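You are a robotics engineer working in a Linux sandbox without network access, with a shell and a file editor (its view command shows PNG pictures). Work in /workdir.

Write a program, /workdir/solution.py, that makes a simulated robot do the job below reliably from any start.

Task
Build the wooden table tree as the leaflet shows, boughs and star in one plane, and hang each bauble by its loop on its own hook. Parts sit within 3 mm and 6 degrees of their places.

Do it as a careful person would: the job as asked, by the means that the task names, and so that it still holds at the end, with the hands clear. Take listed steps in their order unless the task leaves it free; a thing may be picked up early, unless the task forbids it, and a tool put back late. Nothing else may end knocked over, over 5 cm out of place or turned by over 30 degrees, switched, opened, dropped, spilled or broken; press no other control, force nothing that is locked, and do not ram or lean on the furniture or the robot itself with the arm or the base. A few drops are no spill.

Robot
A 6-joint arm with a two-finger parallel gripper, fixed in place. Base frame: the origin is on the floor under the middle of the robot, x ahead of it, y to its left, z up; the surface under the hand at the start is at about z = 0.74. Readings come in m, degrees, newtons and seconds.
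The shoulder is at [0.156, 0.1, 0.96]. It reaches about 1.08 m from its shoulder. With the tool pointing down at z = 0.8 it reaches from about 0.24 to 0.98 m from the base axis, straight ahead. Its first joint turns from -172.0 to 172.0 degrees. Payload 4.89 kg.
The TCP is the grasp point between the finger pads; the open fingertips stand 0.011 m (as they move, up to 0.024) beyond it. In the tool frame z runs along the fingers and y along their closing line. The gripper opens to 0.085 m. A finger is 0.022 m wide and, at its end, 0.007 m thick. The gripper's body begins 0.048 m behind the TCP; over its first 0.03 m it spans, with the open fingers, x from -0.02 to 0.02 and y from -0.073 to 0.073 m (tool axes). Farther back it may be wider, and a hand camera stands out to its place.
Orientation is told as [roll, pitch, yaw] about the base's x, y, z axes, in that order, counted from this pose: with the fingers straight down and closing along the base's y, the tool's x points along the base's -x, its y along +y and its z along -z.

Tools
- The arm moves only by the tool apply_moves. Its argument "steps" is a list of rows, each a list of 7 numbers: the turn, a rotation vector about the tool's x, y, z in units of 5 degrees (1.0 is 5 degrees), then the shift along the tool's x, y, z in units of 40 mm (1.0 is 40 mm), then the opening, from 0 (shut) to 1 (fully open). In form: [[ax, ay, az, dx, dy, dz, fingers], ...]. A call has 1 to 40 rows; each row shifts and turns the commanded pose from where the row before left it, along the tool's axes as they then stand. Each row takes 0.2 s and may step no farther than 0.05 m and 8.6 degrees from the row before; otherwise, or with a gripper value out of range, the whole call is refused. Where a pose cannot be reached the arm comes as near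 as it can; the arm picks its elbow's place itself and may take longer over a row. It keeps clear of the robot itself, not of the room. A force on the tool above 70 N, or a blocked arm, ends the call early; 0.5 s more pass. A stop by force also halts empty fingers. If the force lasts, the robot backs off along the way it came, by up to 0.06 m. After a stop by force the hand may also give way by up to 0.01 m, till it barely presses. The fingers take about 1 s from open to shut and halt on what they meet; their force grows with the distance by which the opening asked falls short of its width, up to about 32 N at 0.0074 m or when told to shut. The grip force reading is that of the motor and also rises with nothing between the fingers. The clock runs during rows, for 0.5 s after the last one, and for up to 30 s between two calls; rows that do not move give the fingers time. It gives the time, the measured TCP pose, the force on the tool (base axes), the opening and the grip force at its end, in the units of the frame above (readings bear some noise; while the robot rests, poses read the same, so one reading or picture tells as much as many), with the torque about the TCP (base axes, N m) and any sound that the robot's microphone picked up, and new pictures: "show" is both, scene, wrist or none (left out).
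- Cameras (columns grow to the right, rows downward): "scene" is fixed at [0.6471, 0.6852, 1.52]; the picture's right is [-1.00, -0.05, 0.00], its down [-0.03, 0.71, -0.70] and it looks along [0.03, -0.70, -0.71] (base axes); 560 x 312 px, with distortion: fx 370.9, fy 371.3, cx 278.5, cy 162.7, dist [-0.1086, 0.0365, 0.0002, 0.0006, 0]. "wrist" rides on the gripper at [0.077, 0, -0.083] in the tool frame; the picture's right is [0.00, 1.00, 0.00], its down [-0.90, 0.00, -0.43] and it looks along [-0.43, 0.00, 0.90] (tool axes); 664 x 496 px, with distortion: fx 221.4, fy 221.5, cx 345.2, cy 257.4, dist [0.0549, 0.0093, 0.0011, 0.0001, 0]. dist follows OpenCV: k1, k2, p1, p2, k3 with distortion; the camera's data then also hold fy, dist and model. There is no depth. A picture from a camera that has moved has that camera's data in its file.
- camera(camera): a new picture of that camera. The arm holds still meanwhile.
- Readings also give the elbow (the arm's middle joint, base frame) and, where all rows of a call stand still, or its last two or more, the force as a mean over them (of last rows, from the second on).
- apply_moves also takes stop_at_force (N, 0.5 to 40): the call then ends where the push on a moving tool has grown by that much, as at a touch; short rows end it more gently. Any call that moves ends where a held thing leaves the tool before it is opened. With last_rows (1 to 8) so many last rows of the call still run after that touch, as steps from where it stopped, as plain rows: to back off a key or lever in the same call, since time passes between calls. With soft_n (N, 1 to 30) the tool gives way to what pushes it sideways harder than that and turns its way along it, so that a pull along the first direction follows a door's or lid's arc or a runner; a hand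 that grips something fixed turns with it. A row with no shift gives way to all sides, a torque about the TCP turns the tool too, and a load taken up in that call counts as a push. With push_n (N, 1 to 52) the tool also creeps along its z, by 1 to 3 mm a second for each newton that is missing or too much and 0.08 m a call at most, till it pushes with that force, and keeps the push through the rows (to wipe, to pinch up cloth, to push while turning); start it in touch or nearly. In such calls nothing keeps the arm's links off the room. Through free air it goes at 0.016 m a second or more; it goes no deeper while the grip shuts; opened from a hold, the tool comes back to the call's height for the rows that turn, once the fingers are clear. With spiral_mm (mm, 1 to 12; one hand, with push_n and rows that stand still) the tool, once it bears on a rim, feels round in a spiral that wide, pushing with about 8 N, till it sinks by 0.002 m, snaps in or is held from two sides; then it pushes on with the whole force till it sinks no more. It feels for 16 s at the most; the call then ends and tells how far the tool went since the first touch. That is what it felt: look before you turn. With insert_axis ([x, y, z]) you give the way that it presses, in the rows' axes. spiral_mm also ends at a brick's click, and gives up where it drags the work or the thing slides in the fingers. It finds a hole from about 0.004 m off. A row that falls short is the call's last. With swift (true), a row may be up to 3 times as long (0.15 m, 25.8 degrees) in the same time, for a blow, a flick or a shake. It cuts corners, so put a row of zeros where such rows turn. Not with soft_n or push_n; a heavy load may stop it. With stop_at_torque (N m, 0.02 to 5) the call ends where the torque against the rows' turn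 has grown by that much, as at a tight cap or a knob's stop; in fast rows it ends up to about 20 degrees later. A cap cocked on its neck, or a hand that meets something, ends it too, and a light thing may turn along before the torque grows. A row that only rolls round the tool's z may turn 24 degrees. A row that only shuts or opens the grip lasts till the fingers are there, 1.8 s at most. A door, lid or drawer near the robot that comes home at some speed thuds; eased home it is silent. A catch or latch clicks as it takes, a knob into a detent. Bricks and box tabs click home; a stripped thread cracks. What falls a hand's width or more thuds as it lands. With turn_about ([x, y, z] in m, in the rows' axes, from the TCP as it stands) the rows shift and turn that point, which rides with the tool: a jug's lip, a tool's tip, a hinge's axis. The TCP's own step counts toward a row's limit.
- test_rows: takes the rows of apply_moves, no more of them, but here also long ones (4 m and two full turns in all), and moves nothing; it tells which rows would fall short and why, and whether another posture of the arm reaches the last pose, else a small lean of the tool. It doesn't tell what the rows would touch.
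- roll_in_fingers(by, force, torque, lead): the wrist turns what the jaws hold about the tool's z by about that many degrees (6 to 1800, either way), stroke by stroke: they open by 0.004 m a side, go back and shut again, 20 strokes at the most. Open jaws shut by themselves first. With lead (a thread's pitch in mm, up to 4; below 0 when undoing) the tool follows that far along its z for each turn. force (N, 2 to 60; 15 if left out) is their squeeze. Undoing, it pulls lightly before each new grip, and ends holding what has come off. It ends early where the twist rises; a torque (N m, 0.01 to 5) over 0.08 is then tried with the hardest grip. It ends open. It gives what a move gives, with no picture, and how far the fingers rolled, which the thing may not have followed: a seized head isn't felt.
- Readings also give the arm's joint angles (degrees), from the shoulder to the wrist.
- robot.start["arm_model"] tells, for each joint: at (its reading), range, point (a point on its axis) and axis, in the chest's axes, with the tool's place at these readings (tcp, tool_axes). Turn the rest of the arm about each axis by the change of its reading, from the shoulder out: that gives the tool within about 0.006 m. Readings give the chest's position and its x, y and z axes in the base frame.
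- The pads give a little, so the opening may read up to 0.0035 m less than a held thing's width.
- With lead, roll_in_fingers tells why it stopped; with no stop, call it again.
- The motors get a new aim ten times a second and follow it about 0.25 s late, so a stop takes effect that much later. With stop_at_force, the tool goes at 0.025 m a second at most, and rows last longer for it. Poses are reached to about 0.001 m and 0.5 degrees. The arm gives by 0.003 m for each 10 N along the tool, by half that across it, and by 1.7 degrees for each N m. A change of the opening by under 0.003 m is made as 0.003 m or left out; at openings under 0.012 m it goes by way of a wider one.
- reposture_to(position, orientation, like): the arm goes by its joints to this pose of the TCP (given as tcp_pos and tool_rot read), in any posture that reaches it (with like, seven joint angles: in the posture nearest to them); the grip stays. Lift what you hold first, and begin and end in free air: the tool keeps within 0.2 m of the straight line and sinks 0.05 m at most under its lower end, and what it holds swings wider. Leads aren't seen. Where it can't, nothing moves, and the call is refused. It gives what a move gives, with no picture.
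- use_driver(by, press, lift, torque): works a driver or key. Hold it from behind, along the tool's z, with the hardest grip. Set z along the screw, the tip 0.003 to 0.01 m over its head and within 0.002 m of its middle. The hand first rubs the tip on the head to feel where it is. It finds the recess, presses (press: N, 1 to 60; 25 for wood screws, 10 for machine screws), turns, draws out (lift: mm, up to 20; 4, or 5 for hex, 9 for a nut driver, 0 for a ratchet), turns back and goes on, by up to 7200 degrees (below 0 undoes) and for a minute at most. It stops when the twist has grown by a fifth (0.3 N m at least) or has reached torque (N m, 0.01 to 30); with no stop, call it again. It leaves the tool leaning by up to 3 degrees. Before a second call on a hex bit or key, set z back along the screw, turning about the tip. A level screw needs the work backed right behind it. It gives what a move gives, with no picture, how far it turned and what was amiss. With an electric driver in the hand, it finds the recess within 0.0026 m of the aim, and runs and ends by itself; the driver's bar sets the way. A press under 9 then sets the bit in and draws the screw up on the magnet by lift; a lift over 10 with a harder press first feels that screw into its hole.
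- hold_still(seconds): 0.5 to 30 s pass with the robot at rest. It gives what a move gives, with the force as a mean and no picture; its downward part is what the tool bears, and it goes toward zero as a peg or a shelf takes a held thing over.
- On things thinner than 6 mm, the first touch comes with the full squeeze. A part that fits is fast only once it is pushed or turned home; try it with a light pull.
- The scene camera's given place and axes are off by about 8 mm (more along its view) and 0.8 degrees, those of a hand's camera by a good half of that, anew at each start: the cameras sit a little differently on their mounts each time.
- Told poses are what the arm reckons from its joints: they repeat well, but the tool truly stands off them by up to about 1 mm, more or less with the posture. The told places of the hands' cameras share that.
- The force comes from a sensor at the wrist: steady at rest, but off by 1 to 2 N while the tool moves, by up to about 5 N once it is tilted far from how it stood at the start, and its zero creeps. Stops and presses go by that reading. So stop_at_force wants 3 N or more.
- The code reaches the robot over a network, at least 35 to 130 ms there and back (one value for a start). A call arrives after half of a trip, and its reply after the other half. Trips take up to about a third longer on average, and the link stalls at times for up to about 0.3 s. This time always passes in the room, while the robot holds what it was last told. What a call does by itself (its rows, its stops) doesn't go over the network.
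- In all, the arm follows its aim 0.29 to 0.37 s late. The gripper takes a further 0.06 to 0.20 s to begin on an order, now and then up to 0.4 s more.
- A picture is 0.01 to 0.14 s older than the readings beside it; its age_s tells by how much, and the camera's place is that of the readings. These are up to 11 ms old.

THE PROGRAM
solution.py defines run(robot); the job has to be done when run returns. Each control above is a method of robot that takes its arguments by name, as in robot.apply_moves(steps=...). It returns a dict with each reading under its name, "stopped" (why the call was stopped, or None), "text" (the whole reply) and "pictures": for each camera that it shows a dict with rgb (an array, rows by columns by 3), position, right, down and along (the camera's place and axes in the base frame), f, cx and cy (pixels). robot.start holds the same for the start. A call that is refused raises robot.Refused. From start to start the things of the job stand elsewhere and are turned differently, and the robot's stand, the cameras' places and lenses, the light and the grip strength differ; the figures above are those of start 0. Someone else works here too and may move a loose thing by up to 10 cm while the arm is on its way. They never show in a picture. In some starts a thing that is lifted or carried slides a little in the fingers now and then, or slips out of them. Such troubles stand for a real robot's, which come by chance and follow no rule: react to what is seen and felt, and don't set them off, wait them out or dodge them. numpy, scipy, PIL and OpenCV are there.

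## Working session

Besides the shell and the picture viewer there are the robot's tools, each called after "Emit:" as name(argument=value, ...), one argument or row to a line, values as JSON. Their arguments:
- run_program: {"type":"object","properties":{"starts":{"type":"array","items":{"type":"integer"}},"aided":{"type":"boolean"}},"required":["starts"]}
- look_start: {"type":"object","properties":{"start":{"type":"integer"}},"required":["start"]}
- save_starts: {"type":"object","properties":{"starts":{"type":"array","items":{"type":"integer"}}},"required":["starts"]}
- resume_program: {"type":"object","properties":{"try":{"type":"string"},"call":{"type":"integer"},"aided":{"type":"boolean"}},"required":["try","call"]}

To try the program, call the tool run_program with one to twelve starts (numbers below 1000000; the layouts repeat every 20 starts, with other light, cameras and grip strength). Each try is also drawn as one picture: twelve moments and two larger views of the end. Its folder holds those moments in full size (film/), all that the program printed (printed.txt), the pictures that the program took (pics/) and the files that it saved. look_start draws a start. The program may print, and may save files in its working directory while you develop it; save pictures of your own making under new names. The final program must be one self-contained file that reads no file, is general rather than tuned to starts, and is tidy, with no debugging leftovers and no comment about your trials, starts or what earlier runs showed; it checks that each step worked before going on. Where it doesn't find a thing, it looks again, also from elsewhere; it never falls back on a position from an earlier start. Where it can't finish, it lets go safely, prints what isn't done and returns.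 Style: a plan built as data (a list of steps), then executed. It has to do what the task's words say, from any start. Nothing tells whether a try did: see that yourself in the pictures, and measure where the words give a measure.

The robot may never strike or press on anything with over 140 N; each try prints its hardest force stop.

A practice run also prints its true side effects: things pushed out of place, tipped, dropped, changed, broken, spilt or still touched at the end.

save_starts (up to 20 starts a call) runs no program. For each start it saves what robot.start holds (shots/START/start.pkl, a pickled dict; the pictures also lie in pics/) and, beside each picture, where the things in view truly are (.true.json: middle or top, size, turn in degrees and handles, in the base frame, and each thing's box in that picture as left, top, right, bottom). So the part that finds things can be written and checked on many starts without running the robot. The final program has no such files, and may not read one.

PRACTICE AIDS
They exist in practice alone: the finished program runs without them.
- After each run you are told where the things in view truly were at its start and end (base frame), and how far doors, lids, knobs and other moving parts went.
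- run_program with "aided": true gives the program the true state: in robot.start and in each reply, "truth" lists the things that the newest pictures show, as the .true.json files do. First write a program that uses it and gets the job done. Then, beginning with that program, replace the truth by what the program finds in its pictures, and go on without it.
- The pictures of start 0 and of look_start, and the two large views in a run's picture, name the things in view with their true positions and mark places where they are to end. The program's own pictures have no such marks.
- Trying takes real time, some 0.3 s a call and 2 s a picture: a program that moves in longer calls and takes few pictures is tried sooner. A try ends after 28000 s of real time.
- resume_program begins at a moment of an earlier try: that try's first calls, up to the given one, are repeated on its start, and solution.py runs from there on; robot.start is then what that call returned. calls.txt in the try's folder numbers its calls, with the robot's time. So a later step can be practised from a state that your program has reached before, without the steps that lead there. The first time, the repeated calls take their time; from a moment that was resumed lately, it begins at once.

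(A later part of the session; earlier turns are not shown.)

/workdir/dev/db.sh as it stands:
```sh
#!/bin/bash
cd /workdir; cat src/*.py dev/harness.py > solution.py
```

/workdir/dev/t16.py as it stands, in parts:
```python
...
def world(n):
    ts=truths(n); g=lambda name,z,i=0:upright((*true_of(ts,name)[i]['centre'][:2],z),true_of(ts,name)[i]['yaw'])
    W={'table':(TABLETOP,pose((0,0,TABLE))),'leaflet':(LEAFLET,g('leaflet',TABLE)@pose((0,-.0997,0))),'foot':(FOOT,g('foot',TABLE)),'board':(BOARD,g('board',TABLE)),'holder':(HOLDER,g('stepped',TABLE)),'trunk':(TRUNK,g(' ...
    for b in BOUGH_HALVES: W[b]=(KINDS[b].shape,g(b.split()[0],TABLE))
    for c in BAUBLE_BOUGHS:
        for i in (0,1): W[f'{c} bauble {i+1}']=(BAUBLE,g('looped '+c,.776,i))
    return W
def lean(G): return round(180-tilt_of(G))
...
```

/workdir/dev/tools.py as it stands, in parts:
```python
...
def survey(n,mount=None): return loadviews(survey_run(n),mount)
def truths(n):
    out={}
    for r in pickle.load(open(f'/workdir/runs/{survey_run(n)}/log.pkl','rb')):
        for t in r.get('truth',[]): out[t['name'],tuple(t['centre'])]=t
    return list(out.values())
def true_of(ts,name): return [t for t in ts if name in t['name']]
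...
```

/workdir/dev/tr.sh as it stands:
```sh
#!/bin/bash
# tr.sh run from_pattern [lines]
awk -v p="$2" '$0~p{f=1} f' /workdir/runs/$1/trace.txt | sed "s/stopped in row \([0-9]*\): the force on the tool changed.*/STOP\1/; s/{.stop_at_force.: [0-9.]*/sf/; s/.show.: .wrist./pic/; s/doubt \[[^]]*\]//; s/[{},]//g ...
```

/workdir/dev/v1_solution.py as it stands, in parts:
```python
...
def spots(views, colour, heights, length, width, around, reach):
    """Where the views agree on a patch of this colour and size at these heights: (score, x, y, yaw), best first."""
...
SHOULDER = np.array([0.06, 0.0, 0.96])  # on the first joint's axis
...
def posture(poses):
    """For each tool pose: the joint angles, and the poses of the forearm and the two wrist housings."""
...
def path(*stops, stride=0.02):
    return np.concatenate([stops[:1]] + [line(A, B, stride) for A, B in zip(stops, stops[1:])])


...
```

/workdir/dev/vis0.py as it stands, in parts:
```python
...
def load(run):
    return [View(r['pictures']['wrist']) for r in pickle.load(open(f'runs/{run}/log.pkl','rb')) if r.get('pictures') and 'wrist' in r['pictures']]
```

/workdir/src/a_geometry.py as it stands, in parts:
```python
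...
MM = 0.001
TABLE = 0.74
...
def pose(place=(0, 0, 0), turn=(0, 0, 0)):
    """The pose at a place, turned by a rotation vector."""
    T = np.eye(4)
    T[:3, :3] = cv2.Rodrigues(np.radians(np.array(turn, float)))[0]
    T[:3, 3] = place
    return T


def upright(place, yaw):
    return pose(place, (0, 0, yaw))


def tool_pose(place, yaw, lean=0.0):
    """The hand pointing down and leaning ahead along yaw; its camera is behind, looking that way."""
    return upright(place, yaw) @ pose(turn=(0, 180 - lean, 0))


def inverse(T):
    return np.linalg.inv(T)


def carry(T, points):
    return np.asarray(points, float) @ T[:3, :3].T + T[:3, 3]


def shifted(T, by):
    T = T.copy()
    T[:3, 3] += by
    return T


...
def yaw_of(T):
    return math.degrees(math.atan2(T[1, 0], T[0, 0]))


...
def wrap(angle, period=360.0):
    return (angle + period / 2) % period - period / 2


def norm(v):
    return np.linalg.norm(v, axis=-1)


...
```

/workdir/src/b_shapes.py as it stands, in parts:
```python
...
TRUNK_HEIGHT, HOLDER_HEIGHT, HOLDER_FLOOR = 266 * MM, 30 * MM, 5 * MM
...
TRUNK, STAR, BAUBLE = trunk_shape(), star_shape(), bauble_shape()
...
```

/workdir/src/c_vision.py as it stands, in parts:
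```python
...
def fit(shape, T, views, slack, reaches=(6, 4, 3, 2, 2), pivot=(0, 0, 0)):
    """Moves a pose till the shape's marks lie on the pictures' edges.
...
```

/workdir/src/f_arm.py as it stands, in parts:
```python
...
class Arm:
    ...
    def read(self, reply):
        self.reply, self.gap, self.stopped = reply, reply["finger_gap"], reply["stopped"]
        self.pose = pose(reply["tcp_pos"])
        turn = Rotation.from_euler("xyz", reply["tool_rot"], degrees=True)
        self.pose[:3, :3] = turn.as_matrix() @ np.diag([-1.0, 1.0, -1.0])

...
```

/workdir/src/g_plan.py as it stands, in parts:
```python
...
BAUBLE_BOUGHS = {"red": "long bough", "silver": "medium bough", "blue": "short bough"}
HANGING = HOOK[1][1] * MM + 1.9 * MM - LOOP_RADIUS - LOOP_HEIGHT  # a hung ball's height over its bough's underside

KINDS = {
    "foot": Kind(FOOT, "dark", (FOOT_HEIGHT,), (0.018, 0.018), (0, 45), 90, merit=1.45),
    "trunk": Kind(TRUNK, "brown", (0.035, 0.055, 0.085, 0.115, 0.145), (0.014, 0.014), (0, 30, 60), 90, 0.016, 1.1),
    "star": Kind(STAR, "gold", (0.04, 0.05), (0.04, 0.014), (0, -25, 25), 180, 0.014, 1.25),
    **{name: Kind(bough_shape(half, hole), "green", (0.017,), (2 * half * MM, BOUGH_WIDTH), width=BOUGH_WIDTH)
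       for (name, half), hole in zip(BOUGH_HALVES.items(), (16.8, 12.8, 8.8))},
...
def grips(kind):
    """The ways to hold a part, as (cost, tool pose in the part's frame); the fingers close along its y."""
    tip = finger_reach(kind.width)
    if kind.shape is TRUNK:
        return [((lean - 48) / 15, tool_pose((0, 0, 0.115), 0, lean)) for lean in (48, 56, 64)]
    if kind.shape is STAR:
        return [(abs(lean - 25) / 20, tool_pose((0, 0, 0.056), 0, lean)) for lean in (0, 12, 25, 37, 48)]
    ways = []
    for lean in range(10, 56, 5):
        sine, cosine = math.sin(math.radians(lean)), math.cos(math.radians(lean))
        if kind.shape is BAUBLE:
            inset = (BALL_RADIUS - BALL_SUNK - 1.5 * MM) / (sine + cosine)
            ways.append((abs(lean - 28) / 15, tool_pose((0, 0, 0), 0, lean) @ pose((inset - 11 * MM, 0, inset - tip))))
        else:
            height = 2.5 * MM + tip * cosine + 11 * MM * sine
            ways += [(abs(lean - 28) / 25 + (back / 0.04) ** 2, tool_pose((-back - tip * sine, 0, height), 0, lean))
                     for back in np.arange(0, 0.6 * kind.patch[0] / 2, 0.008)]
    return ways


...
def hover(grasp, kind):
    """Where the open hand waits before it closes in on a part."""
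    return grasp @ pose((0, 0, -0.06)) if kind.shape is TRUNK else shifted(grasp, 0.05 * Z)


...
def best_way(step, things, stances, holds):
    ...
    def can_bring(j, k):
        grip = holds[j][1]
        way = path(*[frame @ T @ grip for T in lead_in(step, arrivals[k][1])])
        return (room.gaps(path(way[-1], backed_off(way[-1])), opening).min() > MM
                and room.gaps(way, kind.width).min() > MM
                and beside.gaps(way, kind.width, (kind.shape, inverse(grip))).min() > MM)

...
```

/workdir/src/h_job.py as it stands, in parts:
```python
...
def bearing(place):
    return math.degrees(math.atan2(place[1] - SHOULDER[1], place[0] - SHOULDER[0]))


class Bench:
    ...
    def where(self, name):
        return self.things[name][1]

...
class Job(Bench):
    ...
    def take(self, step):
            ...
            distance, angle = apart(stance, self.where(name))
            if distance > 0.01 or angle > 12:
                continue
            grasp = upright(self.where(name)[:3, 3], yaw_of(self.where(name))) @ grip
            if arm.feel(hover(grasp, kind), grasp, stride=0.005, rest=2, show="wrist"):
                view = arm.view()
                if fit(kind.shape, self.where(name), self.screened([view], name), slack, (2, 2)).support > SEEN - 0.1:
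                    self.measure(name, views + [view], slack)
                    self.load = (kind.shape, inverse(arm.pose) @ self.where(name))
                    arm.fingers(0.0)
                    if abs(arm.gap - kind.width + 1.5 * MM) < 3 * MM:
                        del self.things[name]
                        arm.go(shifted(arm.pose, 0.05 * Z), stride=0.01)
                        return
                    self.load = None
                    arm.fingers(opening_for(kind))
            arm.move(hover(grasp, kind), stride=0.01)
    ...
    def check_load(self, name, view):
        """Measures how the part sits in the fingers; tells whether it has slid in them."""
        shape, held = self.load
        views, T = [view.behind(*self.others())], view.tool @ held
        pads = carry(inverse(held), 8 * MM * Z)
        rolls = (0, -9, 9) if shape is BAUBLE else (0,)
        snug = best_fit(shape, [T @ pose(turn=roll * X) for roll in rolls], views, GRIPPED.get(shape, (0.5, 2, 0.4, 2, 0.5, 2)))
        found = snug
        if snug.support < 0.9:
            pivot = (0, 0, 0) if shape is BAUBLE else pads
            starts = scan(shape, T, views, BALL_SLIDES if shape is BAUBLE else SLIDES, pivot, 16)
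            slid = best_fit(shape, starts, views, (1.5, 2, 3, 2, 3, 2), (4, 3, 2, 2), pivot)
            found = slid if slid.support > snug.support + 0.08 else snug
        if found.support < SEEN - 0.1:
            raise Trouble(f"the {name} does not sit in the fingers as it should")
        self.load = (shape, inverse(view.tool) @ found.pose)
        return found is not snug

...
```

```bash
cd /workdir && cat > dev/t24.py <<'EOF'
exec(open('dev/tools.py').read())
MP=pickle.load(open('dev/mounts.pkl','rb'))
for n in range(int(sys.argv[1]),20,2):
    ts=truths(n); V=survey(n,MP[n][0])[1:5]; c=np.array(true_of(ts,'foot')[0]['centre']); out=f'{n:2d}'
    for name,key in (('foot','foot'),('trunk','stepped'),('long bough','long'),('medium bough','medium'),('short bough','short')):
        k=KINDS[name]; lev=TABLE+HOLDER_FLOOR*(name=='trunk'); tr=[np.array(t['centre'][:2]) for t in true_of(ts,key)]; good=[0]; bad=[0]
        for score,x,y,yaw in spots(V,k.colour,lev+np.array(k.heights),*k.patch,c,0.55)[:8]:
            for turn in k.turns:
                f=fit(k.shape,upright((x,y,lev),yaw+turn),V,(8,8,0,0,0,15))
                (good if min(norm(f.pose[:2,3]-t) for t in tr)<0.012 else bad).append(f.support+score)
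        out+=f' | {name[:5]} {max(good):.2f}/{max(bad):.2f}'
    print(out,flush=True)
EOF
(python dev/t24.py 0 > /tmp/a0 & python dev/t24.py 1 > /tmp/a1; wait); sort -n /tmp/a0 /tmp/a1
```

```text
 0 | foot 1.83/1.31 | trunk 1.26/0.81 | long  1.60/0.92 | mediu 1.65/0.96 | short 1.73/0.92
 1 | foot 1.79/1.35 | trunk 1.26/0.82 | long  1.55/0.95 | mediu 1.64/1.07 | short 1.69/1.02
 2 | foot 1.89/1.27 | trunk 1.38/0.72 | long  1.55/0.98 | mediu 1.66/1.06 | short 1.73/0.90
 3 | foot 1.88/1.28 | trunk 1.25/0.83 | long  1.55/0.99 | mediu 1.65/0.97 | short 1.79/0.88
 4 | foot 1.73/1.31 | trunk 1.18/0.85 | long  1.63/1.06 | mediu 1.66/1.05 | short 1.73/1.07
 5 | foot 1.84/1.30 | trunk 1.31/1.13 | long  1.59/0.99 | mediu 1.68/0.96 | short 1.71/0.93
 6 | foot 1.89/1.26 | trunk 1.33/0.95 | long  1.60/1.00 | mediu 1.67/1.01 | short 1.71/0.93
 7 | foot 1.86/1.25 | trunk 1.31/0.87 | long  1.59/1.00 | mediu 1.70/0.95 | short 1.76/0.89
 8 | foot 1.79/1.25 | trunk 1.21/0.75 | long  1.53/0.95 | mediu 1.62/0.95 | short 1.69/0.82
 9 | foot 1.90/1.21 | trunk 1.29/0.70 | long  1.61/1.04 | mediu 1.66/1.05 | short 1.76/1.03
10 | foot 1.82/1.32 | trunk 1.28/0.83 | long  1.56/0.97 | mediu 1.66/1.12 | short 1.70/1.01
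11 | foot 1.86/1.18 | trunk 1.17/0.73 | long  1.62/0.98 | mediu 1.65/0.97 | short 1.75/1.00
12 | foot 1.86/1.35 | trunk 1.22/0.92 | long  1.60/1.01 | mediu 1.64/0.99 | short 1.69/1.08
13 | foot 1.90/1.33 | trunk 1.17/1.07 | long  1.59/1.05 | mediu 1.69/1.07 | short 1.76/0.89
14 | foot 1.85/1.24 | trunk 1.27/0.82 | long  1.59/1.00 | mediu 1.66/1.00 | short 1.74/0.89
15 | foot 1.86/1.25 | trunk 1.17/0.77 | long  1.62/0.89 | mediu 1.67/1.02 | short 1.75/0.94
16 | foot 1.82/1.21 | trunk 1.30/0.69 | long  1.50/0.93 | mediu 1.63/1.16 | short 1.70/0.90
17 | foot 1.85/1.33 | trunk 1.30/0.83 | long  1.58/1.08 | mediu 1.71/0.96 | short 1.73/1.03
18 | foot 1.84/1.27 | trunk 1.36/0.87 | long  1.51/0.94 | mediu 1.64/0.92 | short 1.75/0.91
19 | foot 1.85/1.27 | trunk 1.40/0.80 | long  1.57/1.10 | mediu 1.70/0.99 | short 1.75/0.94
```

```bash
cd /workdir && sed -i 's/90, merit=1.45)/90, merit=1.5)/; s/90, 0.016, 1.1)/90, 0.016, 1.05)/' src/g_plan.py && cat > dev/t25.py <<'EOF'
exec(open('dev/t16.py').read().split("if __name__")[0])
for n in range(20):
    W=world(n); f=W['foot'][1]
    print(n,' '.join(f"{k[:5]} {norm(W[k][1][:2,3]-SHOULDER[:2]):.2f}/{bearing(W[k][1][:3,3]):.0f}/{wrap(yaw_of(W[k][1])-bearing(W[k][1][:3,3]),180):.0f}" for k in ('foot','trunk','long bough','medium bough','short bough','board','leaflet')))
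W=world(3); k=KINDS['long bough']
for y in (0,180):
    for c,g in grips(k)[::9]:
        G=W['long bough'][1]@upright((0,0,0),y)@g
        print(y,lean(g),g[0,3].round(3),posture(np.array([G,hover(G,k)]))[0].round(0).ravel())
EOF
python dev/t25.py
```

```text
0 foot 0.53/0/9 trunk 0.83/-6/55 long  0.87/14/-46 mediu 0.75/12/-38 short 0.66/9/-58 board 0.44/-26/73 leafl 0.64/-23/72
1 foot 0.47/5/-39 trunk 0.83/2/62 long  0.88/19/-88 mediu 0.78/16/-64 short 0.66/15/81 board 0.38/-23/65 leafl 0.67/-16/52
2 foot 0.56/-6/-68 trunk 0.75/1/46 long  0.81/12/-63 mediu 0.73/13/-58 short 0.62/15/-74 board 0.50/-29/74 leafl 0.70/-18/63
3 foot 0.67/-7/-67 trunk 0.88/1/41 long  0.95/12/-85 mediu 0.77/15/-65 short 0.58/10/50 board 0.47/-23/82 leafl 0.77/-15/60
4 foot 0.55/-19/-5 trunk 0.80/-7/51 long  0.73/9/-51 mediu 0.65/8/-71 short 0.60/-0/-40 board 0.51/-43/-87 leafl 0.71/-27/72
5 foot 0.54/-60/18 trunk 0.74/-51/80 long  0.86/-40/-73 mediu 0.74/-39/-51 short 0.62/-41/-67 board 0.58/-84/-89 leafl 0.76/-71/71
6 foot 0.57/-8/-79 trunk 0.79/2/36 long  0.82/18/-59 mediu 0.71/14/-70 short 0.65/13/-57 board 0.42/-28/64 leafl 0.69/-19/64
7 foot 0.50/-10/-9 trunk 0.77/-0/28 long  0.80/15/-84 mediu 0.67/14/-46 short 0.60/4/-40 board 0.45/-40/89 leafl 0.66/-24/67
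8 foot 0.59/-1/43 trunk 0.89/-2/40 long  0.84/18/-70 mediu 0.79/13/-68 short 0.65/13/-71 board 0.40/-22/57 leafl 0.63/-17/69
9 foot 0.59/-12/-56 trunk 0.76/-3/53 long  0.85/11/-49 mediu 0.76/9/-38 short 0.53/9/20 board 0.48/-30/73 leafl 0.70/-18/63
10 foot 0.51/-14/-37 trunk 0.84/-6/79 long  0.91/6/-52 mediu 0.73/9/-25 short 0.66/1/-37 board 0.41/-37/82 leafl 0.68/-26/67
11 foot 0.63/-20/17 trunk 0.84/-8/16 long  0.88/3/-58 mediu 0.71/6/-51 short 0.64/1/-13 board 0.51/-38/81 leafl 0.74/-29/73
12 foot 0.60/-9/22 trunk 0.89/-5/22 long  0.85/11/-41 mediu 0.81/7/-52 short 0.67/7/-44 board 0.52/-32/-87 leafl 0.73/-24/72
13 foot 0.55/-67/85 trunk 0.81/-59/71 long  0.75/-46/-37 mediu 0.68/-49/-46 short 0.59/-52/-50 board 0.46/-91/-89 leafl 0.69/-81/78
14 foot 0.57/-23/-88 trunk 0.78/-7/55 long  0.79/10/-44 mediu 0.66/8/-73 short 0.60/-8/-35 board 0.44/-47/-87 leafl 0.71/-27/72
15 foot 0.51/-19/-14 trunk 0.80/-7/80 long  0.79/4/-54 mediu 0.67/4/-62 short 0.64/-9/-29 board 0.52/-43/88 leafl 0.71/-30/75
16 foot 0.60/-2/-33 trunk 0.82/3/36 long  0.96/12/-55 mediu 0.84/14/-57 short 0.68/12/-51 board 0.49/-24/47 leafl 0.73/-15/60
17 foot 0.57/-1/-77 trunk 0.74/14/79 long  0.70/30/-41 mediu 0.60/25/-20 short 0.55/19/-21 board 0.62/-21/-52 leafl 0.79/-8/-80
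18 foot 0.58/-20/-27 trunk 0.72/-9/34 long  0.82/1/-53 mediu 0.69/4/-49 short 0.52/3/-84 board 0.51/-44/89 leafl 0.71/-27/72
19 foot 0.73/-49/73 trunk 0.81/-31/86 long  0.86/-19/-41 mediu 0.78/-25/-17 short 0.62/-32/24 board 0.73/-65/-69 leafl 0.86/-51/-85
0 10 -0.004 [   1.   87.    0.   84.   80. -107.    1.   83.    0.   80.   80. -107.]
0 15 -0.006 [  -1.   87.    0.   82.   76. -108.   -1.   83.    0.   79.   76. -108.]
0 20 -0.008 [  -2.   87.    0.   80.   71. -110.   -2.   83.    0.   77.   71. -110.]
0 25 -0.01 [  -3.   87.    0.   78.   67. -112.   -3.   84.    0.   75.   67. -112.]
0 30 -0.012 [  -4.   87.    0.   76.   62. -114.   -4.   84.    0.   72.   62. -114.]
0 35 -0.014 [  -5.   88.    0.   73.   58. -117.   -5.   85.    0.   70.   58. -117.]
0 40 -0.016 [  -6.   88.    0.   70.   54. -119.   -6.   85.    0.   67.   54. -119.]
0 45 -0.017 [  -7.   89.    0.   67.   50. -122.   -7.   86.    0.   63.   50. -122.]
0 50 -0.019 [  -8.   90.    0.   63.   46. -126.   -8.   86.    0.   60.   46. -126.]
0 55 -0.02 [  -9.   90.    0.   58.   42. -130.   -9.   87.    0.   55.   42. -130.]
180 10 -0.004 [  6.  87.   0.  89. 100.  79.   6.  84.   0.  86. 100.  79.]
180 15 -0.006 [  8.  87.   0.  90. 105.  80.   8.  84.   0.  87. 105.  80.]
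180 20 -0.008 [  9.  88.   0.  91. 110.  81.   9.  84.   0.  87. 110.  81.]
180 25 -0.01 [ 10.  88.   0.  92. 115.  82.  10.  85.   0.  88. 115.  82.]
180 30 -0.012 [ 11.  89.   0.  92. 120.  84.  11.  86.   0.  89. 120.  84.]
180 35 -0.014 [ 13.  90.   0.  93. 125.  85.  13.  86.   0.  90. 125.  85.]
180 40 -0.016 [ 14.  91.   0.  93. 130.  86.  14.  87.   0.  90. 130.  86.]
180 45 -0.017 [ 15.  92.   0.  94. 135.  87.  15.  88.   0.  91. 135.  87.]
180 50 -0.019 [ 16.  93.   0.  94. 140.  88.  16.  89.   0.  91. 140.  88.]
180 55 -0.02 [ 17.  94.   0.  94. 145.  89.  17.  90.   0.  91. 145.  89.]
```

```bash
cd /workdir && python - <<'EOF'
p='src/g_plan.py'; s=open(p).read()
s=s.replace('''            height = 2.5 * MM + tip * cosine + 11 * MM * sine
            ways += [(abs(lean - 28) / 25 + (back / 0.04) ** 2, tool_pose((-back - tip * sine, 0, height), 0, lean))
                     for back in np.arange(0, 0.6 * kind.patch[0] / 2, 0.008)]
    return ways
''','''            for back, roll in itertools.product(np.arange(0, 0.3 * kind.patch[0], 0.008), (0, -10, 10, -18, 18)):
                tips = pose((-back, 0, (2.5 + 11 * sine + 0.5 * abs(roll)) * MM), roll * X)
                ways.append((abs(lean - 28) / 25 + (back / 0.04) ** 2 + abs(roll) / 5,
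                             tips @ tool_pose((0, 0, 0), 0, lean) @ pose(-tip * Z)))
    return ways


def squared(kind, held):
    """A part's pose in the tool frame once the fingers have pressed it straight between them."""
    if kind.shape is not BAUBLE:
        twist = np.degrees(np.cross(held[:3, 1], np.sign(held[1, 1]) * Y))
        held = pose(PADS, twist) @ pose(-PADS) @ held
    return shifted(held, -carry(inverse(held), PADS)[1] * -held[:3, 1])
''')
s=s.replace('''        grip = holds[j][1]
        way = path(''','''        grip = holds[j][1] if stances is None else inverse(squared(kind, inverse(holds[j][1])))
        way = path(''')
s=s.replace("HANGING =","PADS = 12 * MM * Z  # the middle of the finger pads in the tool frame\nHANGING =")
s=s.replace("-carry(inverse(held), PADS)[1] * -held[:3, 1]","carry(inverse(held), PADS)[1] * held[:3, 1]")
open(p,'w').write(s)
p='src/h_job.py'; s=open(p).read()
s=s.replace("self.load = (kind.shape, inverse(arm.pose) @ self.where(name))","self.load = (kind.shape, squared(kind, inverse(arm.pose) @ self.where(name)))")
s=s.replace("carry(inverse(held), 8 * MM * Z)","carry(inverse(held), PADS)")
open(p,'w').write(s)
EOF
(python dev/t16.py 0 > /tmp/a0 & python dev/t16.py 1 > /tmp/a1; wait); sort -n /tmp/a0 /tmp/a1 | cut -c1-140
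```

```text
 0  0  -40  0.0(48)1 0.2(30)1 0.1(30)1 0.3(35)1 0.0(25)2 0.1(30)1 1.2(20)2 0.1(30)1 0.2(25)2 0.1(30)1 0.1(30)2 0.4
 0 90   50  0.0(48)1 0.2(30)1 0.1(30)1 0.1(30)1 0.0(25)2 0.1(30)2 0.1(30)2 0.1(30)1 0.1(30)2 0.1(30)1 0.1(30)2 0.3
 1  0  -70  0.0(48)2 0.2(30)1 0.1(30)2 0.1(30)1 0.0(25)2 0.5(20)1 0.5(20)1 0.1(30)1 0.1(30)2 0.1(30)2 0.1(30)2 0.3
 1 90   20  0.0(48)2 0.2(30)1 0.1(30)2 0.1(30)1 0.0(25)2 --       0.1(30)1 0.1(30)1 0.1(30)1 0.1(30)1 0.1(30)2 0.3
 2  0   61  0.0(48)2 0.2(30)1 0.1(30)2 0.1(30)1 0.0(25)2 0.8(25)2 0.1(30)2 0.1(30)1 0.1(30)2 0.1(30)1 0.1(30)2 0.3
 2 90  -29  0.0(48)2 0.2(30)1 0.1(30)2 0.1(30)1 0.0(25)2 0.9(25)1 0.2(25)2 0.1(30)1 0.1(30)2 0.1(30)1 0.1(30)2 0.3
 3  0   61  0.0(48)2 2.2(31)1 0.1(30)1 0.1(30)2 0.0(25)2 0.1(30)2 7.5(35)2 0.1(30)2 0.2(25)2 0.1(30)2 0.1(30)2 4.5
 3 90  -29  0.0(48)2 2.2(31)1 0.1(30)1 0.1(30)2 0.0(25)1 0.1(30)2 2.0(25)2 0.1(30)2 0.5(20)2 0.1(30)1 0.2(25)2 0.9
 4  0  -69  0.0(48)2 0.2(30)2 0.1(30)1 0.1(30)1 0.0(25)2 7.6(40)1 1.2(20)2 0.7(30)1 0.1(30)2 0.7(30)1 0.1(30)2 4.1
 4 90   21  0.0(48)2 0.2(30)2 0.1(30)1 0.1(30)1 0.0(25)2 0.1(30)2 0.1(30)2 0.1(30)1 0.1(30)2 0.1(30)1 0.1(30)1 0.3
 5  0  -42  0.0(48)3 0.2(30)1 0.1(30)2 0.1(30)1 0.0(25)2 0.5(20)2 0.1(30)2 0.1(30)1 0.1(30)2 0.1(30)1 0.1(30)2 0.3
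 5 90   48  0.0(48)3 0.2(30)1 0.1(30)2 0.1(30)1 0.0(25)2 0.1(30)1 0.1(30)2 0.1(30)1 0.1(30)2 0.1(30)1 0.1(30)1 0.2
 6  0   48  0.0(48)2 0.2(30)1 0.1(30)1 0.1(30)1 0.0(25)2 0.8(25)1 0.1(30)1 0.1(30)1 0.1(30)2 0.1(30)1 0.1(30)2 0.3
 6 90  -42  0.0(48)2 0.2(30)1 0.1(30)1 0.1(30)1 0.0(25)2 0.9(25)1 0.2(25)1 0.1(30)1 0.1(30)1 0.1(30)1 0.1(30)2 0.3
 7  0  -62  0.0(48)2 0.2(30)2 0.1(30)2 0.1(30)1 0.0(25)2 0.8(25)2 2.0(25)2 0.8(25)2 0.5(20)2 0.8(25)2 0.1(30)2 0.8
 7 90   28  0.0(48)2 0.2(30)2 0.1(30)2 0.1(30)1 0.0(25)2 0.7(30)2 0.1(30)2 0.5(20)2 0.1(30)2 0.1(30)1 0.1(30)2 0.3
 8  0  -10  0.0(48)1 0.2(30)1 0.1(30)1 0.1(30)1 0.0(25)2 0.1(30)1 1.9(30)1 0.1(30)1 0.1(30)1 0.1(30)1 0.1(30)1 0.6
 8 90   80  0.0(48)1 0.2(30)1 0.1(30)1 0.3(20)1 0.0(25)2 --       0.1(30)1 7.5(35)1 0.1(30)1 0.1(30)2 0.1(30)2 6.6
 9  0   67  0.0(48)2 0.2(30)1 0.1(30)1 0.1(30)2 0.0(25)2 --       0.1(30)2 0.5(20)2 0.1(30)2 0.1(30)1 0.1(30)2 4.5
 9 90  -23  0.0(48)2 0.2(30)1 0.1(30)1 0.1(30)2 0.0(25)2 3.5(25)1 0.1(30)2 0.1(30)1 0.1(30)1 0.1(30)1 0.1(30)2 1.3
10  0   88  0.0(48)1 0.2(30)1 0.1(30)1 0.1(30)1 0.0(25)2 5.5(35)2 0.1(30)2 0.1(30)1 0.1(30)2 0.1(30)1 0.1(30)2 2.6
10 90   -2  0.0(48)1 0.2(30)1 0.1(30)1 0.1(30)1 0.0(25)2 1.1(45)2 0.6(30)2 0.1(30)1 0.1(30)2 0.1(30)1 0.1(30)1 0.4
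11  0  -47  0.0(48)2 0.2(30)1 0.1(30)2 0.1(30)1 0.0(25)2 0.1(30)2 2.0(25)2 0.1(30)1 0.1(30)1 0.1(30)1 0.1(30)2 0.7
11 90   43  0.0(48)2 0.2(30)1 0.1(30)2 0.1(30)1 0.0(25)1 0.7(30)2 0.1(30)2 0.1(30)2 0.1(30)2 0.1(30)1 0.1(30)2 0.3
12  0  -35  0.0(48)2 0.2(30)1 0.1(30)1 0.1(30)1 0.0(25)2 0.1(30)2 1.2(20)2 0.1(30)1 0.1(30)2 0.1(30)1 0.1(30)2 0.4
12 90   55  0.0(48)2 0.2(30)1 0.1(30)1 0.1(30)1 0.0(25)2 0.2(25)2 0.1(30)2 0.1(30)2 0.1(30)2 0.1(30)1 0.1(30)2 0.3
13  0   21  0.0(48)1 0.2(30)2 0.1(30)2 0.1(30)1 0.0(25)1 0.1(30)2 0.1(30)2 0.1(30)2 0.1(30)2 0.1(30)1 0.1(30)2 0.3
13 90  -69  0.0(48)1 0.2(30)2 0.1(30)2 0.1(30)1 0.0(25)2 5.1(30)1 1.2(20)2 0.7(30)1 0.1(30)2 0.7(30)1 0.1(30)2 2.6
14  0   24  0.0(48)2 0.2(30)1 0.1(30)2 0.1(30)1 0.0(25)2 0.1(30)2 0.1(30)2 0.1(30)2 0.1(30)2 0.1(30)2 0.1(30)2 0.3
14 90  -66  0.0(48)2 0.2(30)1 0.1(30)2 0.1(30)1 0.0(25)2 --       0.5(20)2 0.7(30)1 0.1(30)2 0.7(30)1 0.1(30)2 5.8
15  0  -78  0.0(48)3 0.2(30)2 0.1(30)2 0.1(25)1 0.0(25)2 1.5(25)2 1.4(25)2 1.2(35)1 0.2(25)2 1.3(30)1 0.1(30)2 0.9
15 90   12  0.0(48)3 0.2(30)2 0.1(30)2 0.1(25)1 0.0(25)2 0.7(30)1 0.1(30)2 0.6(30)1 0.1(30)1 0.1(30)1 0.1(30)1 0.3
16  0  -80  0.0(48)2 0.2(30)1 0.1(30)1 0.3(35)1 0.0(25)2 0.1(30)1 --       0.1(30)2 0.1(30)2 0.1(30)2 0.1(30)2 2.8
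16 90   10  0.0(48)2 0.2(30)1 0.1(30)1 0.1(30)1 0.0(25)2 0.1(30)1 1.2(30)1 0.1(30)1 0.1(30)1 0.1(30)2 0.1(30)2 0.3
17  0   10  0.0(48)3 0.2(30)2 0.1(30)1 0.1(30)1 0.0(25)1 0.1(30)2 0.1(30)2 0.1(30)2 0.1(30)2 0.1(30)1 0.1(30)1 0.3
17 90  -80  0.0(48)3 0.2(30)2 0.1(30)1 0.1(30)1 0.0(25)1 3.4(30)2 0.2(25)2 0.1(30)2 0.1(30)2 0.1(30)1 0.1(30)1 1.3
18  0   88  0.0(48)2 0.2(30)1 0.1(30)2 0.1(30)2 0.0(25)2 --       0.1(30)2 1.2(30)2 0.1(30)2 0.7(30)2 0.1(30)2 4.4
18 90   -2  0.0(48)2 0.2(30)1 0.1(30)2 0.1(30)2 0.0(25)2 0.6(30)2 0.1(30)2 0.6(30)1 0.1(30)1 0.1(30)1 0.1(30)1 0.3
19  0  -20  0.0(48)3 0.2(30)1 0.1(30)1 0.1(30)2 0.0(25)2 0.1(30)2 0.1(30)2 0.6(30)1 0.1(30)1 0.1(30)1 0.1(30)1 0.3
19 90   70  0.0(48)3 0.2(30)1 0.1(30)1 0.1(30)2 0.0(25)2 0.1(30)2 --       0.1(30)2 3.4(30)2 0.1(30)1 3.9(35)2 8.3
```

```bash
cd /workdir && dev/db.sh && python -c "import solution" && rm -f trace.txt
```

```text
(no output)
```

Emit:
run_program(
  starts=[2,3,4,5],
  aided=true,
)

```text
start 2: the program ran to its end; ended at 472 s after 170 calls; force stops 0; side effects: none; picture: runs/015_start2/film.png
truly, at the start (base frame, m): round tree foot middle [0.62, -0.054, 0.758], turned -74.0 degrees; stepped tree trunk middle [0.805, 0.011, 0.878], turned -133.0 degrees; tree star middle [0.564, -0.31, 0.802], turned -135.0 degrees; long fir bough middle [0.856, 0.173, 0.757], turned -51.0 degrees; looped red bauble middle [0.459, -0.164, 0.785], turned -135.0 degrees; looped red bauble middle [0.416, -0.207, 0.785], turned -135.0 degrees; medium fir bough middle [0.77, 0.167, 0.757], turned -45.0 degrees; looped silver bauble middle [0.498, -0.204, 0.785], turned -135.0 degrees; looped silver bauble middle [0.456, -0.246, 0.785], turned -135.0 degrees; short fir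 bough middle [0.662, 0.164, 0.757], turned -59.0 degrees; looped blue bauble middle [0.538, -0.243, 0.785], turned -135.0 degrees; looped blue bauble middle [0.496, -0.286, 0.785], turned -135.0 degrees; dimpled bauble board middle [0.498, -0.245, 0.753], turned -135.0 degrees; tree leaflet middle [0.796, -0.29, 0.873], turned -135.0 degrees; trunk holder block middle [0.805, 0.011, 0.755], turned -133.0 degrees
truly, at the end (base frame, m): round tree foot middle [0.62, -0.054, 0.758], turned -74.0 degrees; stepped tree trunk middle [0.62, -0.054, 0.879], turned -74.0 degrees; tree star middle [0.62, -0.054, 1.026], turned -74.0 degrees; long fir bough middle [0.62, -0.054, 0.845], turned 106.0 degrees; looped red bauble middle [0.586, 0.066, 0.81], turned 107.0 degrees; looped red bauble middle [0.654, -0.174, 0.81], turned -75.0 degrees; medium fir bough middle [0.62, -0.054, 0.909], turned 106.0 degrees; looped silver bauble middle [0.595, 0.035, 0.874], turned 108.0 degrees; looped silver bauble middle [0.645, -0.143, 0.874], turned -74.0 degrees; short fir bough middle [0.62, -0.054, 0.973], turned 105.0 degrees; looped blue bauble middle [0.603, 0.005, 0.938], turned 105.0 degrees; looped blue bauble middle [0.636, -0.113, 0.938], turned -75.0 degrees; tree leaflet middle [0.796, -0.29, 0.873], turned -135.0 degrees; dimpled bauble board middle [0.499, -0.246, 0.753], turned -135.0 degrees; trunk holder block middle [0.805, 0.011, 0.755], turned -133.0 degrees
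The tree is built and its baubles hang.

start 3: the program ran to its end; ended at 317 s after 120 calls; force stops 0; side effects: bt red0 is still touched; picture: runs/015_start3/film.png
truly, at the start (base frame, m): round tree foot middle [0.73, -0.077, 0.758], turned 106.0 degrees; stepped tree trunk middle [0.938, 0.016, 0.878], turned -138.0 degrees; tree star middle [0.569, -0.226, 0.802], turned -121.0 degrees; long fir bough middle [0.993, 0.19, 0.757], turned 107.0 degrees; looped red bauble middle [0.432, -0.111, 0.785], turned -121.0 degrees; looped red bauble middle [0.402, -0.162, 0.785], turned -121.0 degrees; medium fir bough middle [0.807, 0.197, 0.757], turned -50.0 degrees; looped silver bauble middle [0.48, -0.139, 0.785], turned -121.0 degrees; looped silver bauble middle [0.45, -0.191, 0.785], turned -121.0 degrees; short fir bough middle [0.627, 0.098, 0.757], turned 60.0 degrees; looped blue bauble middle [0.529, -0.167, 0.785], turned -121.0 degrees; looped blue bauble middle [0.498, -0.219, 0.785], turned -121.0 degrees; dimpled bauble board middle [0.49, -0.18, 0.753], turned -121.0 degrees
truly, at the end (base frame, m): round tree foot middle [0.73, -0.077, 0.758], turned 106.0 degrees; stepped tree trunk middle [0.73, -0.077, 0.879], turned -164.0 degrees; tree star middle [0.73, -0.077, 1.026], turned -164.0 degrees; long fir bough middle [0.73, -0.078, 0.845], turned -164.0 degrees; looped red bauble middle [0.432, -0.11, 0.836], turned -120.0 degrees; looped red bauble middle [0.402, -0.162, 0.785], turned -121.0 degrees; medium fir bough middle [0.73, -0.078, 0.909], turned 16.0 degrees; looped silver bauble middle [0.48, -0.139, 0.785], turned -121.0 degrees; looped silver bauble middle [0.45, -0.191, 0.785], turned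 -121.0 degrees; short fir bough middle [0.73, -0.078, 0.973], turned 16.0 degrees; looped blue bauble middle [0.529, -0.167, 0.785], turned -121.0 degrees; looped blue bauble middle [0.498, -0.219, 0.785], turned -121.0 degrees; dimpled bauble board middle [0.49, -0.18, 0.753], turned -121.0 degrees
Trying again: stopped in row 9: the held thing left the tool; the commanded pose is now the measured one
Trying again: the red bauble 1 cannot be brought to its place
Trying again: the red bauble 1 cannot be brought to its place
Trying again: the red bauble 1 cannot be brought to its place
Trying again: the red bauble 1 cannot be brought to its place
Stopped: the red bauble 1 could not be put in its place
Not done: red bauble 1, red bauble 2, silver bauble 1, silver bauble 2, blue bauble 1, blue bauble 2

start 4: the program ran to its end; ended at 491 s after 164 calls; force stops 0; side effects: none; picture: runs/015_start4/film.png
truly, at the start (base frame, m): round tree foot middle [0.578, -0.181, 0.758], turned -24.0 degrees; stepped tree trunk middle [0.857, -0.097, 0.878], turned -136.0 degrees; tree star middle [0.509, -0.408, 0.802], turned -130.0 degrees; long fir bough middle [0.783, 0.116, 0.757], turned 138.0 degrees; looped red bauble middle [0.392, -0.272, 0.785], turned -130.0 degrees; looped red bauble middle [0.354, -0.318, 0.785], turned -130.0 degrees; medium fir bough middle [0.705, 0.085, 0.757], turned -63.0 degrees; looped silver bauble middle [0.435, -0.308, 0.785], turned -130.0 degrees; looped silver bauble middle [0.397, -0.354, 0.785], turned -130.0 degrees; short fir bough middle [0.664, -0.001, 0.757], turned -40.0 degrees; looped blue bauble middle [0.478, -0.343, 0.785], turned -130.0 degrees; looped blue bauble middle [0.44, -0.39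, 0.785], turned -130.0 degrees; dimpled bauble board middle [0.438, -0.349, 0.753], turned -130.0 degrees; tree leaflet middle [0.761, -0.397, 0.873], turned -135.0 degrees
truly, at the end (base frame, m): round tree foot middle [0.578, -0.181, 0.758], turned -24.0 degrees; stepped tree trunk middle [0.578, -0.181, 0.879], turned -24.0 degrees; tree star middle [0.578, -0.181, 1.026], turned 66.0 degrees; long fir bough middle [0.578, -0.181, 0.845], turned -114.0 degrees; looped red bauble middle [0.629, -0.068, 0.81], turned 66.0 degrees; medium fir bough middle [0.578, -0.181, 0.909], turned 66.0 degrees; looped silver bauble middle [0.721, -0.165, 0.75], turned 170.0 degrees; looped silver bauble middle [0.397, -0.354, 0.785], turned -130.0 degrees; short fir bough middle [0.578, -0.181, 0.973], turned 66.0 degrees; looped blue bauble middle [0.479, -0.344, 0.785], turned -130.0 degrees; looped blue bauble middle [0.44, -0.39, 0.785], turned -130.0 degrees; tree leaflet middle [0.761, -0.397, 0.873], turned -135.0 degrees
Trying again: the silver bauble 1 is not in its place
Trying again: the silver bauble 1 is nowhere to be seen
Trying again: the silver bauble 1 is nowhere to be seen
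Trying again: the silver bauble 1 is nowhere to be seen
Stopped: the silver bauble 1 could not be put in its place
Not done: silver bauble 1, silver bauble 2, blue bauble 1, blue bauble 2

start 5: the program ran to its end; ended at 515 s after 222 calls; force stops 0; side effects: none; picture: runs/015_start5/film.png
truly, at the start (base frame, m): round tree foot middle [0.33, -0.472, 0.758], turned 138.0 degrees; stepped tree trunk middle [0.524, -0.571, 0.878], turned -151.0 degrees; tree star middle [0.132, -0.665, 0.802], turned -173.0 degrees; long fir bough middle [0.723, -0.547, 0.757], turned -113.0 degrees; looped red bauble middle [0.14, -0.486, 0.785], turned -173.0 degrees; looped red bauble middle [0.08, -0.493, 0.785], turned -173.0 degrees; medium fir bough middle [0.63, -0.469, 0.757], turned -90.0 degrees; looped silver bauble middle [0.147, -0.542, 0.785], turned -173.0 degrees; looped silver bauble middle [0.087, -0.549, 0.785], turned -173.0 degrees; short fir bough middle [0.533, -0.404, 0.757], turned 72.0 degrees; looped blue bauble middle [0.154, -0.597, 0.785], turned -173.0 degrees; looped blue bauble middle [0.094, -0.605, 0.785], turned -173.0 degrees; dimpled bauble board middle [0.12, -0.574, 0.753], turned -173.0 degrees; tree leaflet middle [0.308, -0.819, 0.873], turned 180.0 degrees; trunk holder block middle [0.524, -0.571, 0.755], turned -151.0 degrees
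truly, at the end (base frame, m): round tree foot middle [0.33, -0.472, 0.758], turned 138.0 degrees; stepped tree trunk middle [0.33, -0.472, 0.879], turned -42.0 degrees; tree star middle [0.33, -0.472, 1.026], turned 48.0 degrees; long fir bough middle [0.33, -0.472, 0.845], turned 47.0 degrees; looped red bauble middle [0.14, -0.486, 0.785], turned -173.0 degrees; looped red bauble middle [0.08, -0.493, 0.785], turned -173.0 degrees; medium fir bough middle [0.33, -0.472, 0.909], turned 48.0 degrees; looped silver bauble middle [0.147, -0.542, 0.785], turned -173.0 degrees; looped silver bauble middle [0.087, -0.549, 0.785], turned -173.0 degrees; short fir bough middle [0.33, -0.472, 0.973], turned -132.0 degrees; looped blue bauble middle [0.154, -0.597, 0.785], turned -173.0 degrees; looped blue bauble middle [0.094, -0.605, 0.785], turned -173.0 degrees; dimpled bauble board middle [0.12, -0.574, 0.753], turned -173.0 degrees; tree leaflet middle [0.308, -0.819, 0.873], turned 180.0 degrees; trunk holder block middle [0.524, -0.571, 0.755], turned -151.0 degrees
Trying again: the red bauble 1 would not be picked up
Trying again: the red bauble 1 would not be picked up
Trying again: the red bauble 1 would not be picked up
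Trying again: the red bauble 1 would not be picked up
Stopped: the red bauble 1 could not be put in its place
Not done: red bauble 1, red bauble 2, silver bauble 1, silver bauble 2, blue bauble 1, blue bauble 2
```

```bash
cd /workdir; tail -qn1 runs/015_*/trace.txt; dev/tr.sh 015_start3 "== take red" 32; echo; dev/tr.sh 015_start4 "== take silver" 45; echo; dev/tr.sh 015_start5 "== take red" 30
```

```text
real 628s cpu 39s
real 480s cpu 36s
real 650s cpu 47s
real 660s cpu 37s
== take red bauble 1 after #111
 way red bauble 1 cost 1.97 n2 lean 25 grip [-3.39 0. 18.16] att [-16.72 -20.2 164.77] 0.5s
 #112 t=301.2 17r pic [392.5 -89.3 843.5] F[0.4 -0.2 -0.6] gap 0.0425 
 #113 t=302.7 4r pic [ 429.8 -112.2 844.4] F[-0.3 0.7 -0.7] gap 0.0425 
 fit58 BAUBLE v2 sup 0.89 moved [-0.09 0.36 -0.34] [-0.09 -0.58 -0.1 ] -> [ 431.64 -109.42 775.66] yaw 59.35 up [-0.37 -0.46]
 #114 t=306.6 15r sf pic [ 430. -112.8 793.7] F[0.3 0.2 -0.2] gap 0.0425 
 fit59 BAUBLE v1 sup 0.88 moved [0.1 0.1 0.2] [-0.01 1.99 -0.5 ] -> [ 431.6 -109.29 775.86] yaw 58.85 up [0.64 1.26]
 fit60 BAUBLE v3 sup 0.84 moved [-0.07 0.07 0.15] [ 0.08 -0.01 0.36] -> [ 431.54 -109.45 775.81] yaw 59.71 up [-0.31 -0.51]
 #115 t=308.4 2r [ 430. -112.8 793.7] F[0.4 0.4 -0.1] gap 0.0275 
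 #116 t=310.3 6r [ 429.7 -112.6 843.7] F[0.7 0.2 -0.4] gap 0.0275 
== hang red bauble 1 after #116
 way red bauble 1 None 0.6s
!! hang: the red bauble 1 cannot be brought to its place
== recover red bauble 1 after #116
 #117 t=312.0 2r [ 429.7 -112.6 843.6] F[0.8 0.3 -0.4] gap 0.0275 
== hang red bauble 1 after #117
 way red bauble 1 None 0.7s
!! hang: the red bauble 1 cannot be brought to its place
== recover red bauble 1 after #117
 #118 t=313.7 2r [ 429.7 -112.6 843.6] F[0.5 0.3 -0.4] gap 0.0275 
== hang red bauble 1 after #118
 way red bauble 1 None 0.5s
!! hang: the red bauble 1 cannot be brought to its place
== recover red bauble 1 after #118
 #119 t=315.3 2r [ 429.7 -112.6 843.6] F[0.5 0.0 -0.5] gap 0.0275 
== hang red bauble 1 after #119
 way red bauble 1 None 1.0s
!! hang: the red bauble 1 cannot be brought to its place
== recover red bauble 1 after #119
 #120 t=317.1 2r [ 429.7 -112.6 843.6] F[0.6 0.1 -0.4] gap 0.0275 
real 480s cpu 36s

== take silver bauble 1 after #124
 way silver bauble 1 cost 0.13 n1 lean 30 grip [-4.89 0. 18.03] att [ 0. 0. 180.] 0.1s
 #125 t=367.9 8r pic [ 398.7 -283.6 843.5] F[0.5 0.9 1.1] gap 0.0416 
 #126 t=369.4 4r pic [ 433.1 -312.4 843.3] F[-0.4 1.3 0.8] gap 0.0416 
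 fit73 BAUBLE v2 sup 0.78 moved [ 1.33 0.24 -0.02] [-0.15 0.22 1.12] -> [ 436.89 -307.6 775.98] yaw 51.72 up [0.02 0.27]
 #127 t=373.2 15r sf pic [ 434. -312.1 794.8] F[-0.1 1.6 1.6] gap 0.0416 
 fit74 BAUBLE v1 sup 0.83 moved [0.3 0.18 0.09] [ 0.3 0.67 -0.87] -> [ 436.94 -307.25 776.07] yaw 50.84 up [0.67 0.61]
 fit75 BAUBLE v3 sup 0.80 moved [-0.19 0.14 0.22] [0.22 0.08 0.17] -> [ 436.66 -307.66 776.2 ] yaw 51.88 up [0.24 0.19]
 #128 t=375.1 2r [ 433.9 -312.2 795.1] F[-0.1 1.6 2.2] gap 0.0275 
 #129 t=377.0 6r [ 433.8 -311.8 844.5] F[-0.1 1.7 0.5] gap 0.0275 
== hang silver bauble 1 after #129
 way silver bauble 1 cost 0.00 n1 lean 30 grip [-5.23 0.01 18.57] att [ 0. 0. 180.] 0.0s
 #130 t=385.3 36r pic [673.2 -81.5 955.9] F[-0.3 0.2 -1.8] gap 0.0275 
 #131 t=387.0 5r pic [590.5 -44.3 957.8] F[0.0 0.1 -1.9] gap 0.0275 
 fit76 BAUBLE v1 sup 0.31 moved [-0.27 0.73 -0.73] [-2.72 -0.14 -0.16] -> [589.22 -49.19 938.51] yaw -113.87 up [ 2.36 -0.78]
 fit77 BAUBLE v1 sup 0.77 moved [-0.87 0.44 0.95] [ 0.25 -0.46 -0.01] -> [589.19 -48.88 941.34] yaw -114.89 up [ -0.13 -18.64]
 load SLID [-0.54 0.58 2.1 ] [-7.75 17.54 -0.01]
 fit78 medium bough v2 sup 0.87 moved [-2.01 0.31 0.3 ] [ 0.01 -0.13 -0.78] -> [ 578.6 -182.19 892.08] yaw 65.61 up [0.02 0.02]
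 #132 t=389.6 6r [630.3 -59.9 892.7] F[0.4 0.4 -2.3] gap 0.0275 
 #133 t=393.3 15r sf pic [618.9 -88.6 885.2] F[0.8 1.0 -2.4] gap 0.0275 
 fit79 BAUBLE v1 sup 0.67 moved [-0.1 0.1 0.37] [ 0.64 -0.84 0.07] -> [617.55 -98.19 871.49] yaw -114.23 up [-0.11 0.93]
 fit80 BAUBLE v1 sup 0.57 moved [-0.2 -0.1 0.55] [ 0.17 -0. -0. ] -> [617.54 -98.01 871.65] yaw -113.66 up [13.25 0.5 ]
 load [-0.1 0.1 0.37] [ 0.64 -0.84 0.07]
 #134 t=395.1 3r sf [618.1 -88.6 880.6] F[0.5 0.2 -2.3] gap 0.0275 
== let_go silver bauble 1 after #134
 #135 t=396.7 2r [618.2 -88.6 880.7] F[0.4 0.4 -2.4] gap 0.0424 
 #136 t=398.8 7r pic [631. -45.8 921.1] F[0.3 -0.1 -2.8] gap 0.0424 
 fit81 BAUBLE v1 sup 0.39 moved [-0.03 -0.56 0.04] [-3.65 0.56 -0.18] -> [617.29 -98.22 865.68] yaw 65.41 up [-3.07 2.04]
!! let_go: the silver bauble 1 is not in its place
== recover silver bauble 1 after #136
 #137 t=399.9 2r [631. -45.9 921.1] F[0.0 0.2 -2.9] gap 0.0424 
== take silver bauble 1 after #137
 way silver bauble 1 cost 0.13 n1 lean 30 grip [-4.89 0. 18.03] att [ 0. 0. 180.] 0.0s
 #138 t=402.3 8r pic [ 660. -111.6 933.7] F[-0.6 0.6 -1.6] gap 0.0424 
 #139 t=403.8 4r pic [618.9 -94.2 933.8] F[0.1 0.0 -1.4] gap 0.0424 
 fit82 BAUBLE v2 sup 0.30 moved [-1.57 0.64 -0.08] [ 1.68 -0.76 -1.98] -> [618.02 -96.79 865.56] yaw -116.38 up [-1.17 1.43]
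== search silver bauble 1 after #139
 #140 t=406.8 11r pic [ 575.9 -38.3 1140.8] F[0.3 0.0 -1.1] gap 0.0424 
 #141 t=409.2 8r pic [ 545. -85.1 1140.2] F[0.8 0.8 0.0] gap 0.0424 
 #142 t=411.5 8r pic [ 556.5 -140. 1140.8] F[-0.6 1.8 1.0] gap 0.0424 
 find BAUBLE None 1.0s
 #143 t=417.0 19r pic [ 629.6 -26.7 1141.6] F[-0.2 0.0 -1.3] gap 0.0424 
 #144 t=421.0 16r pic [ 546. -110.5 1140.3] F[0.6 1.4 0.5] gap 0.0424 
 #145 t=424.3 13r pic [ 603.5 -168.9 1140.1] F[-1.1 1.7 0.7] gap 0.0424 
 find BAUBLE None 1.0s

== take red bauble 1 after #98
 way red bauble 1 cost 0.13 n1 lean 30 grip [-4.89 0. 18.03] att [ 0. 0. 180.] 0.0s
 #99 t=307.2 17r pic [ 131.3 -442.9 844.1] F[1.1 0.9 1.2] gap 0.0424 
 #100 t=308.8 4r pic [ 135.1 -485.9 844.2] F[0.3 1.4 1.2] gap 0.0424 
 fit55 BAUBLE v2 sup 0.83 moved [0.25 0.97 0.01] [0.16 1.41 0.75] -> [ 140.47 -485.34 776.01] yaw 7.77 up [1.42 0.02]
 #101 t=310.6 15r sf pic [ 135.6 -486.5 837.3] F[1.0 1.2 1.4] gap 0.0424 
 fit56 BAUBLE v1 sup 0.90 moved [-0.09 0.02 -0.07] [-0.13 0.45 0.62] -> [ 140.38 -485.33 775.94] yaw 8.39 up [1.85 0.21]
 fit57 BAUBLE v3 sup 0.86 moved [ 0. 0.01 -0.05] [-0.02 0.25 0.36] -> [ 140.47 -485.33 775.96] yaw 8.13 up [1.67 0.07]
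 #102 t=312.6 2r [ 135.6 -486.5 837.3] F[1.0 1.3 1.1] gap 0.0 
 #103 t=314.4 2r [ 135.6 -486.5 837.3] F[1.1 1.3 1.6] gap 0.042 
 #104 t=315.3 1r [ 134.9 -485.8 843.7] F[0.4 1.1 0.5] gap 0.042 
 way red bauble 1 cost 0.13 n1 lean 30 grip [-4.89 0. 18.03] att [ 0. 0. 180.] 0.0s
 #105 t=317.3 6r pic [ 130.7 -441.8 844.3] F[1.0 0.6 0.9] gap 0.042 
 #106 t=318.9 4r pic [ 135.4 -486.2 844.3] F[0.7 1.3 1.2] gap 0.042 
 fit58 BAUBLE v2 sup 0.90 moved [-0.3 -0.12 0.26] [ 0.08 -0.93 -0.32] -> [ 140.2 -485.49 776.23] yaw 7.81 up [ 0.76 -0.14]
 #107 t=320.8 15r sf pic [ 134.9 -486.1 836.7] F[0.9 1.1 1.3] gap 0.042 
 fit59 BAUBLE v1 sup 0.96 moved [ 0.07 0.16 -0.13] [-0.23 1.39 1.78] -> [ 140.24 -485.31 776.1 ] yaw 9.59 up [2.1 0.3]
 fit60 BAUBLE v3 sup 0.91 moved [-0.14 0.08 0.11] [-0.14 0.36 0.76] -> [ 140.05 -485.43 776.34] yaw 8.56 up [1.1 0.06]
 #108 t=322.9 2r [ 134.8 -486.1 836.7] F[0.7 0.9 1.6] gap 0.0 
 #109 t=324.9 2r [ 134.8 -486.1 836.7] F[0.9 1.3 1.6] gap 0.0416 
 #110 t=325.8 1r [ 136.1 -485.5 844.2] F[0.8 1.0 0.5] gap 0.0416 
 way red bauble 1 cost 0.13 n1 lean 30 grip [-4.89 0. 18.03] att [ 0. 0. 180.] 0.1s
 #111 t=327.8 6r pic [ 129. -441.6 844.1] F[0.7 1.1 0.7] gap 0.0416 
 #112 t=329.4 4r pic [ 135.3 -486.7 845.1] F[0.7 1.3 1.0] gap 0.0416 
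 fit61 BAUBLE v2 sup 0.85 moved [ 0.18 0.05 -0.14] [-0.05 -0.17 0.02] -> [ 140.22 -485.35 776.2 ] yaw 8.58 up [0.93 0.08]
 #113 t=331.1 15r sf pic [ 135.8 -486. 838.7] F[0.6 1.3 1.5] gap 0.0416 
 fit62 BAUBLE v1 sup 0.89 moved [ 0.2 -0.23 -0.1 ] [-0.18 0.45 -2.35] -> [ 140.44 -485.55 776.1 ] yaw 6.23 up [1.35 0.32]
 fit63 BAUBLE v3 sup 0.87 moved [ 0.17 -0.11 -0.14] [-0.04 0.2 -0.33] -> [ 140.4 -485.44 776.06] yaw 8.25 up [1.12 0.15]
 #114 t=333.0 2r [ 135.8 -486. 838.7] F[0.5 1.3 1.3] gap 0.0 
 #115 t=334.8 2r [ 135.8 -486.1 838.7] F[0.4 1.4 1.3] gap 0.0424 
```

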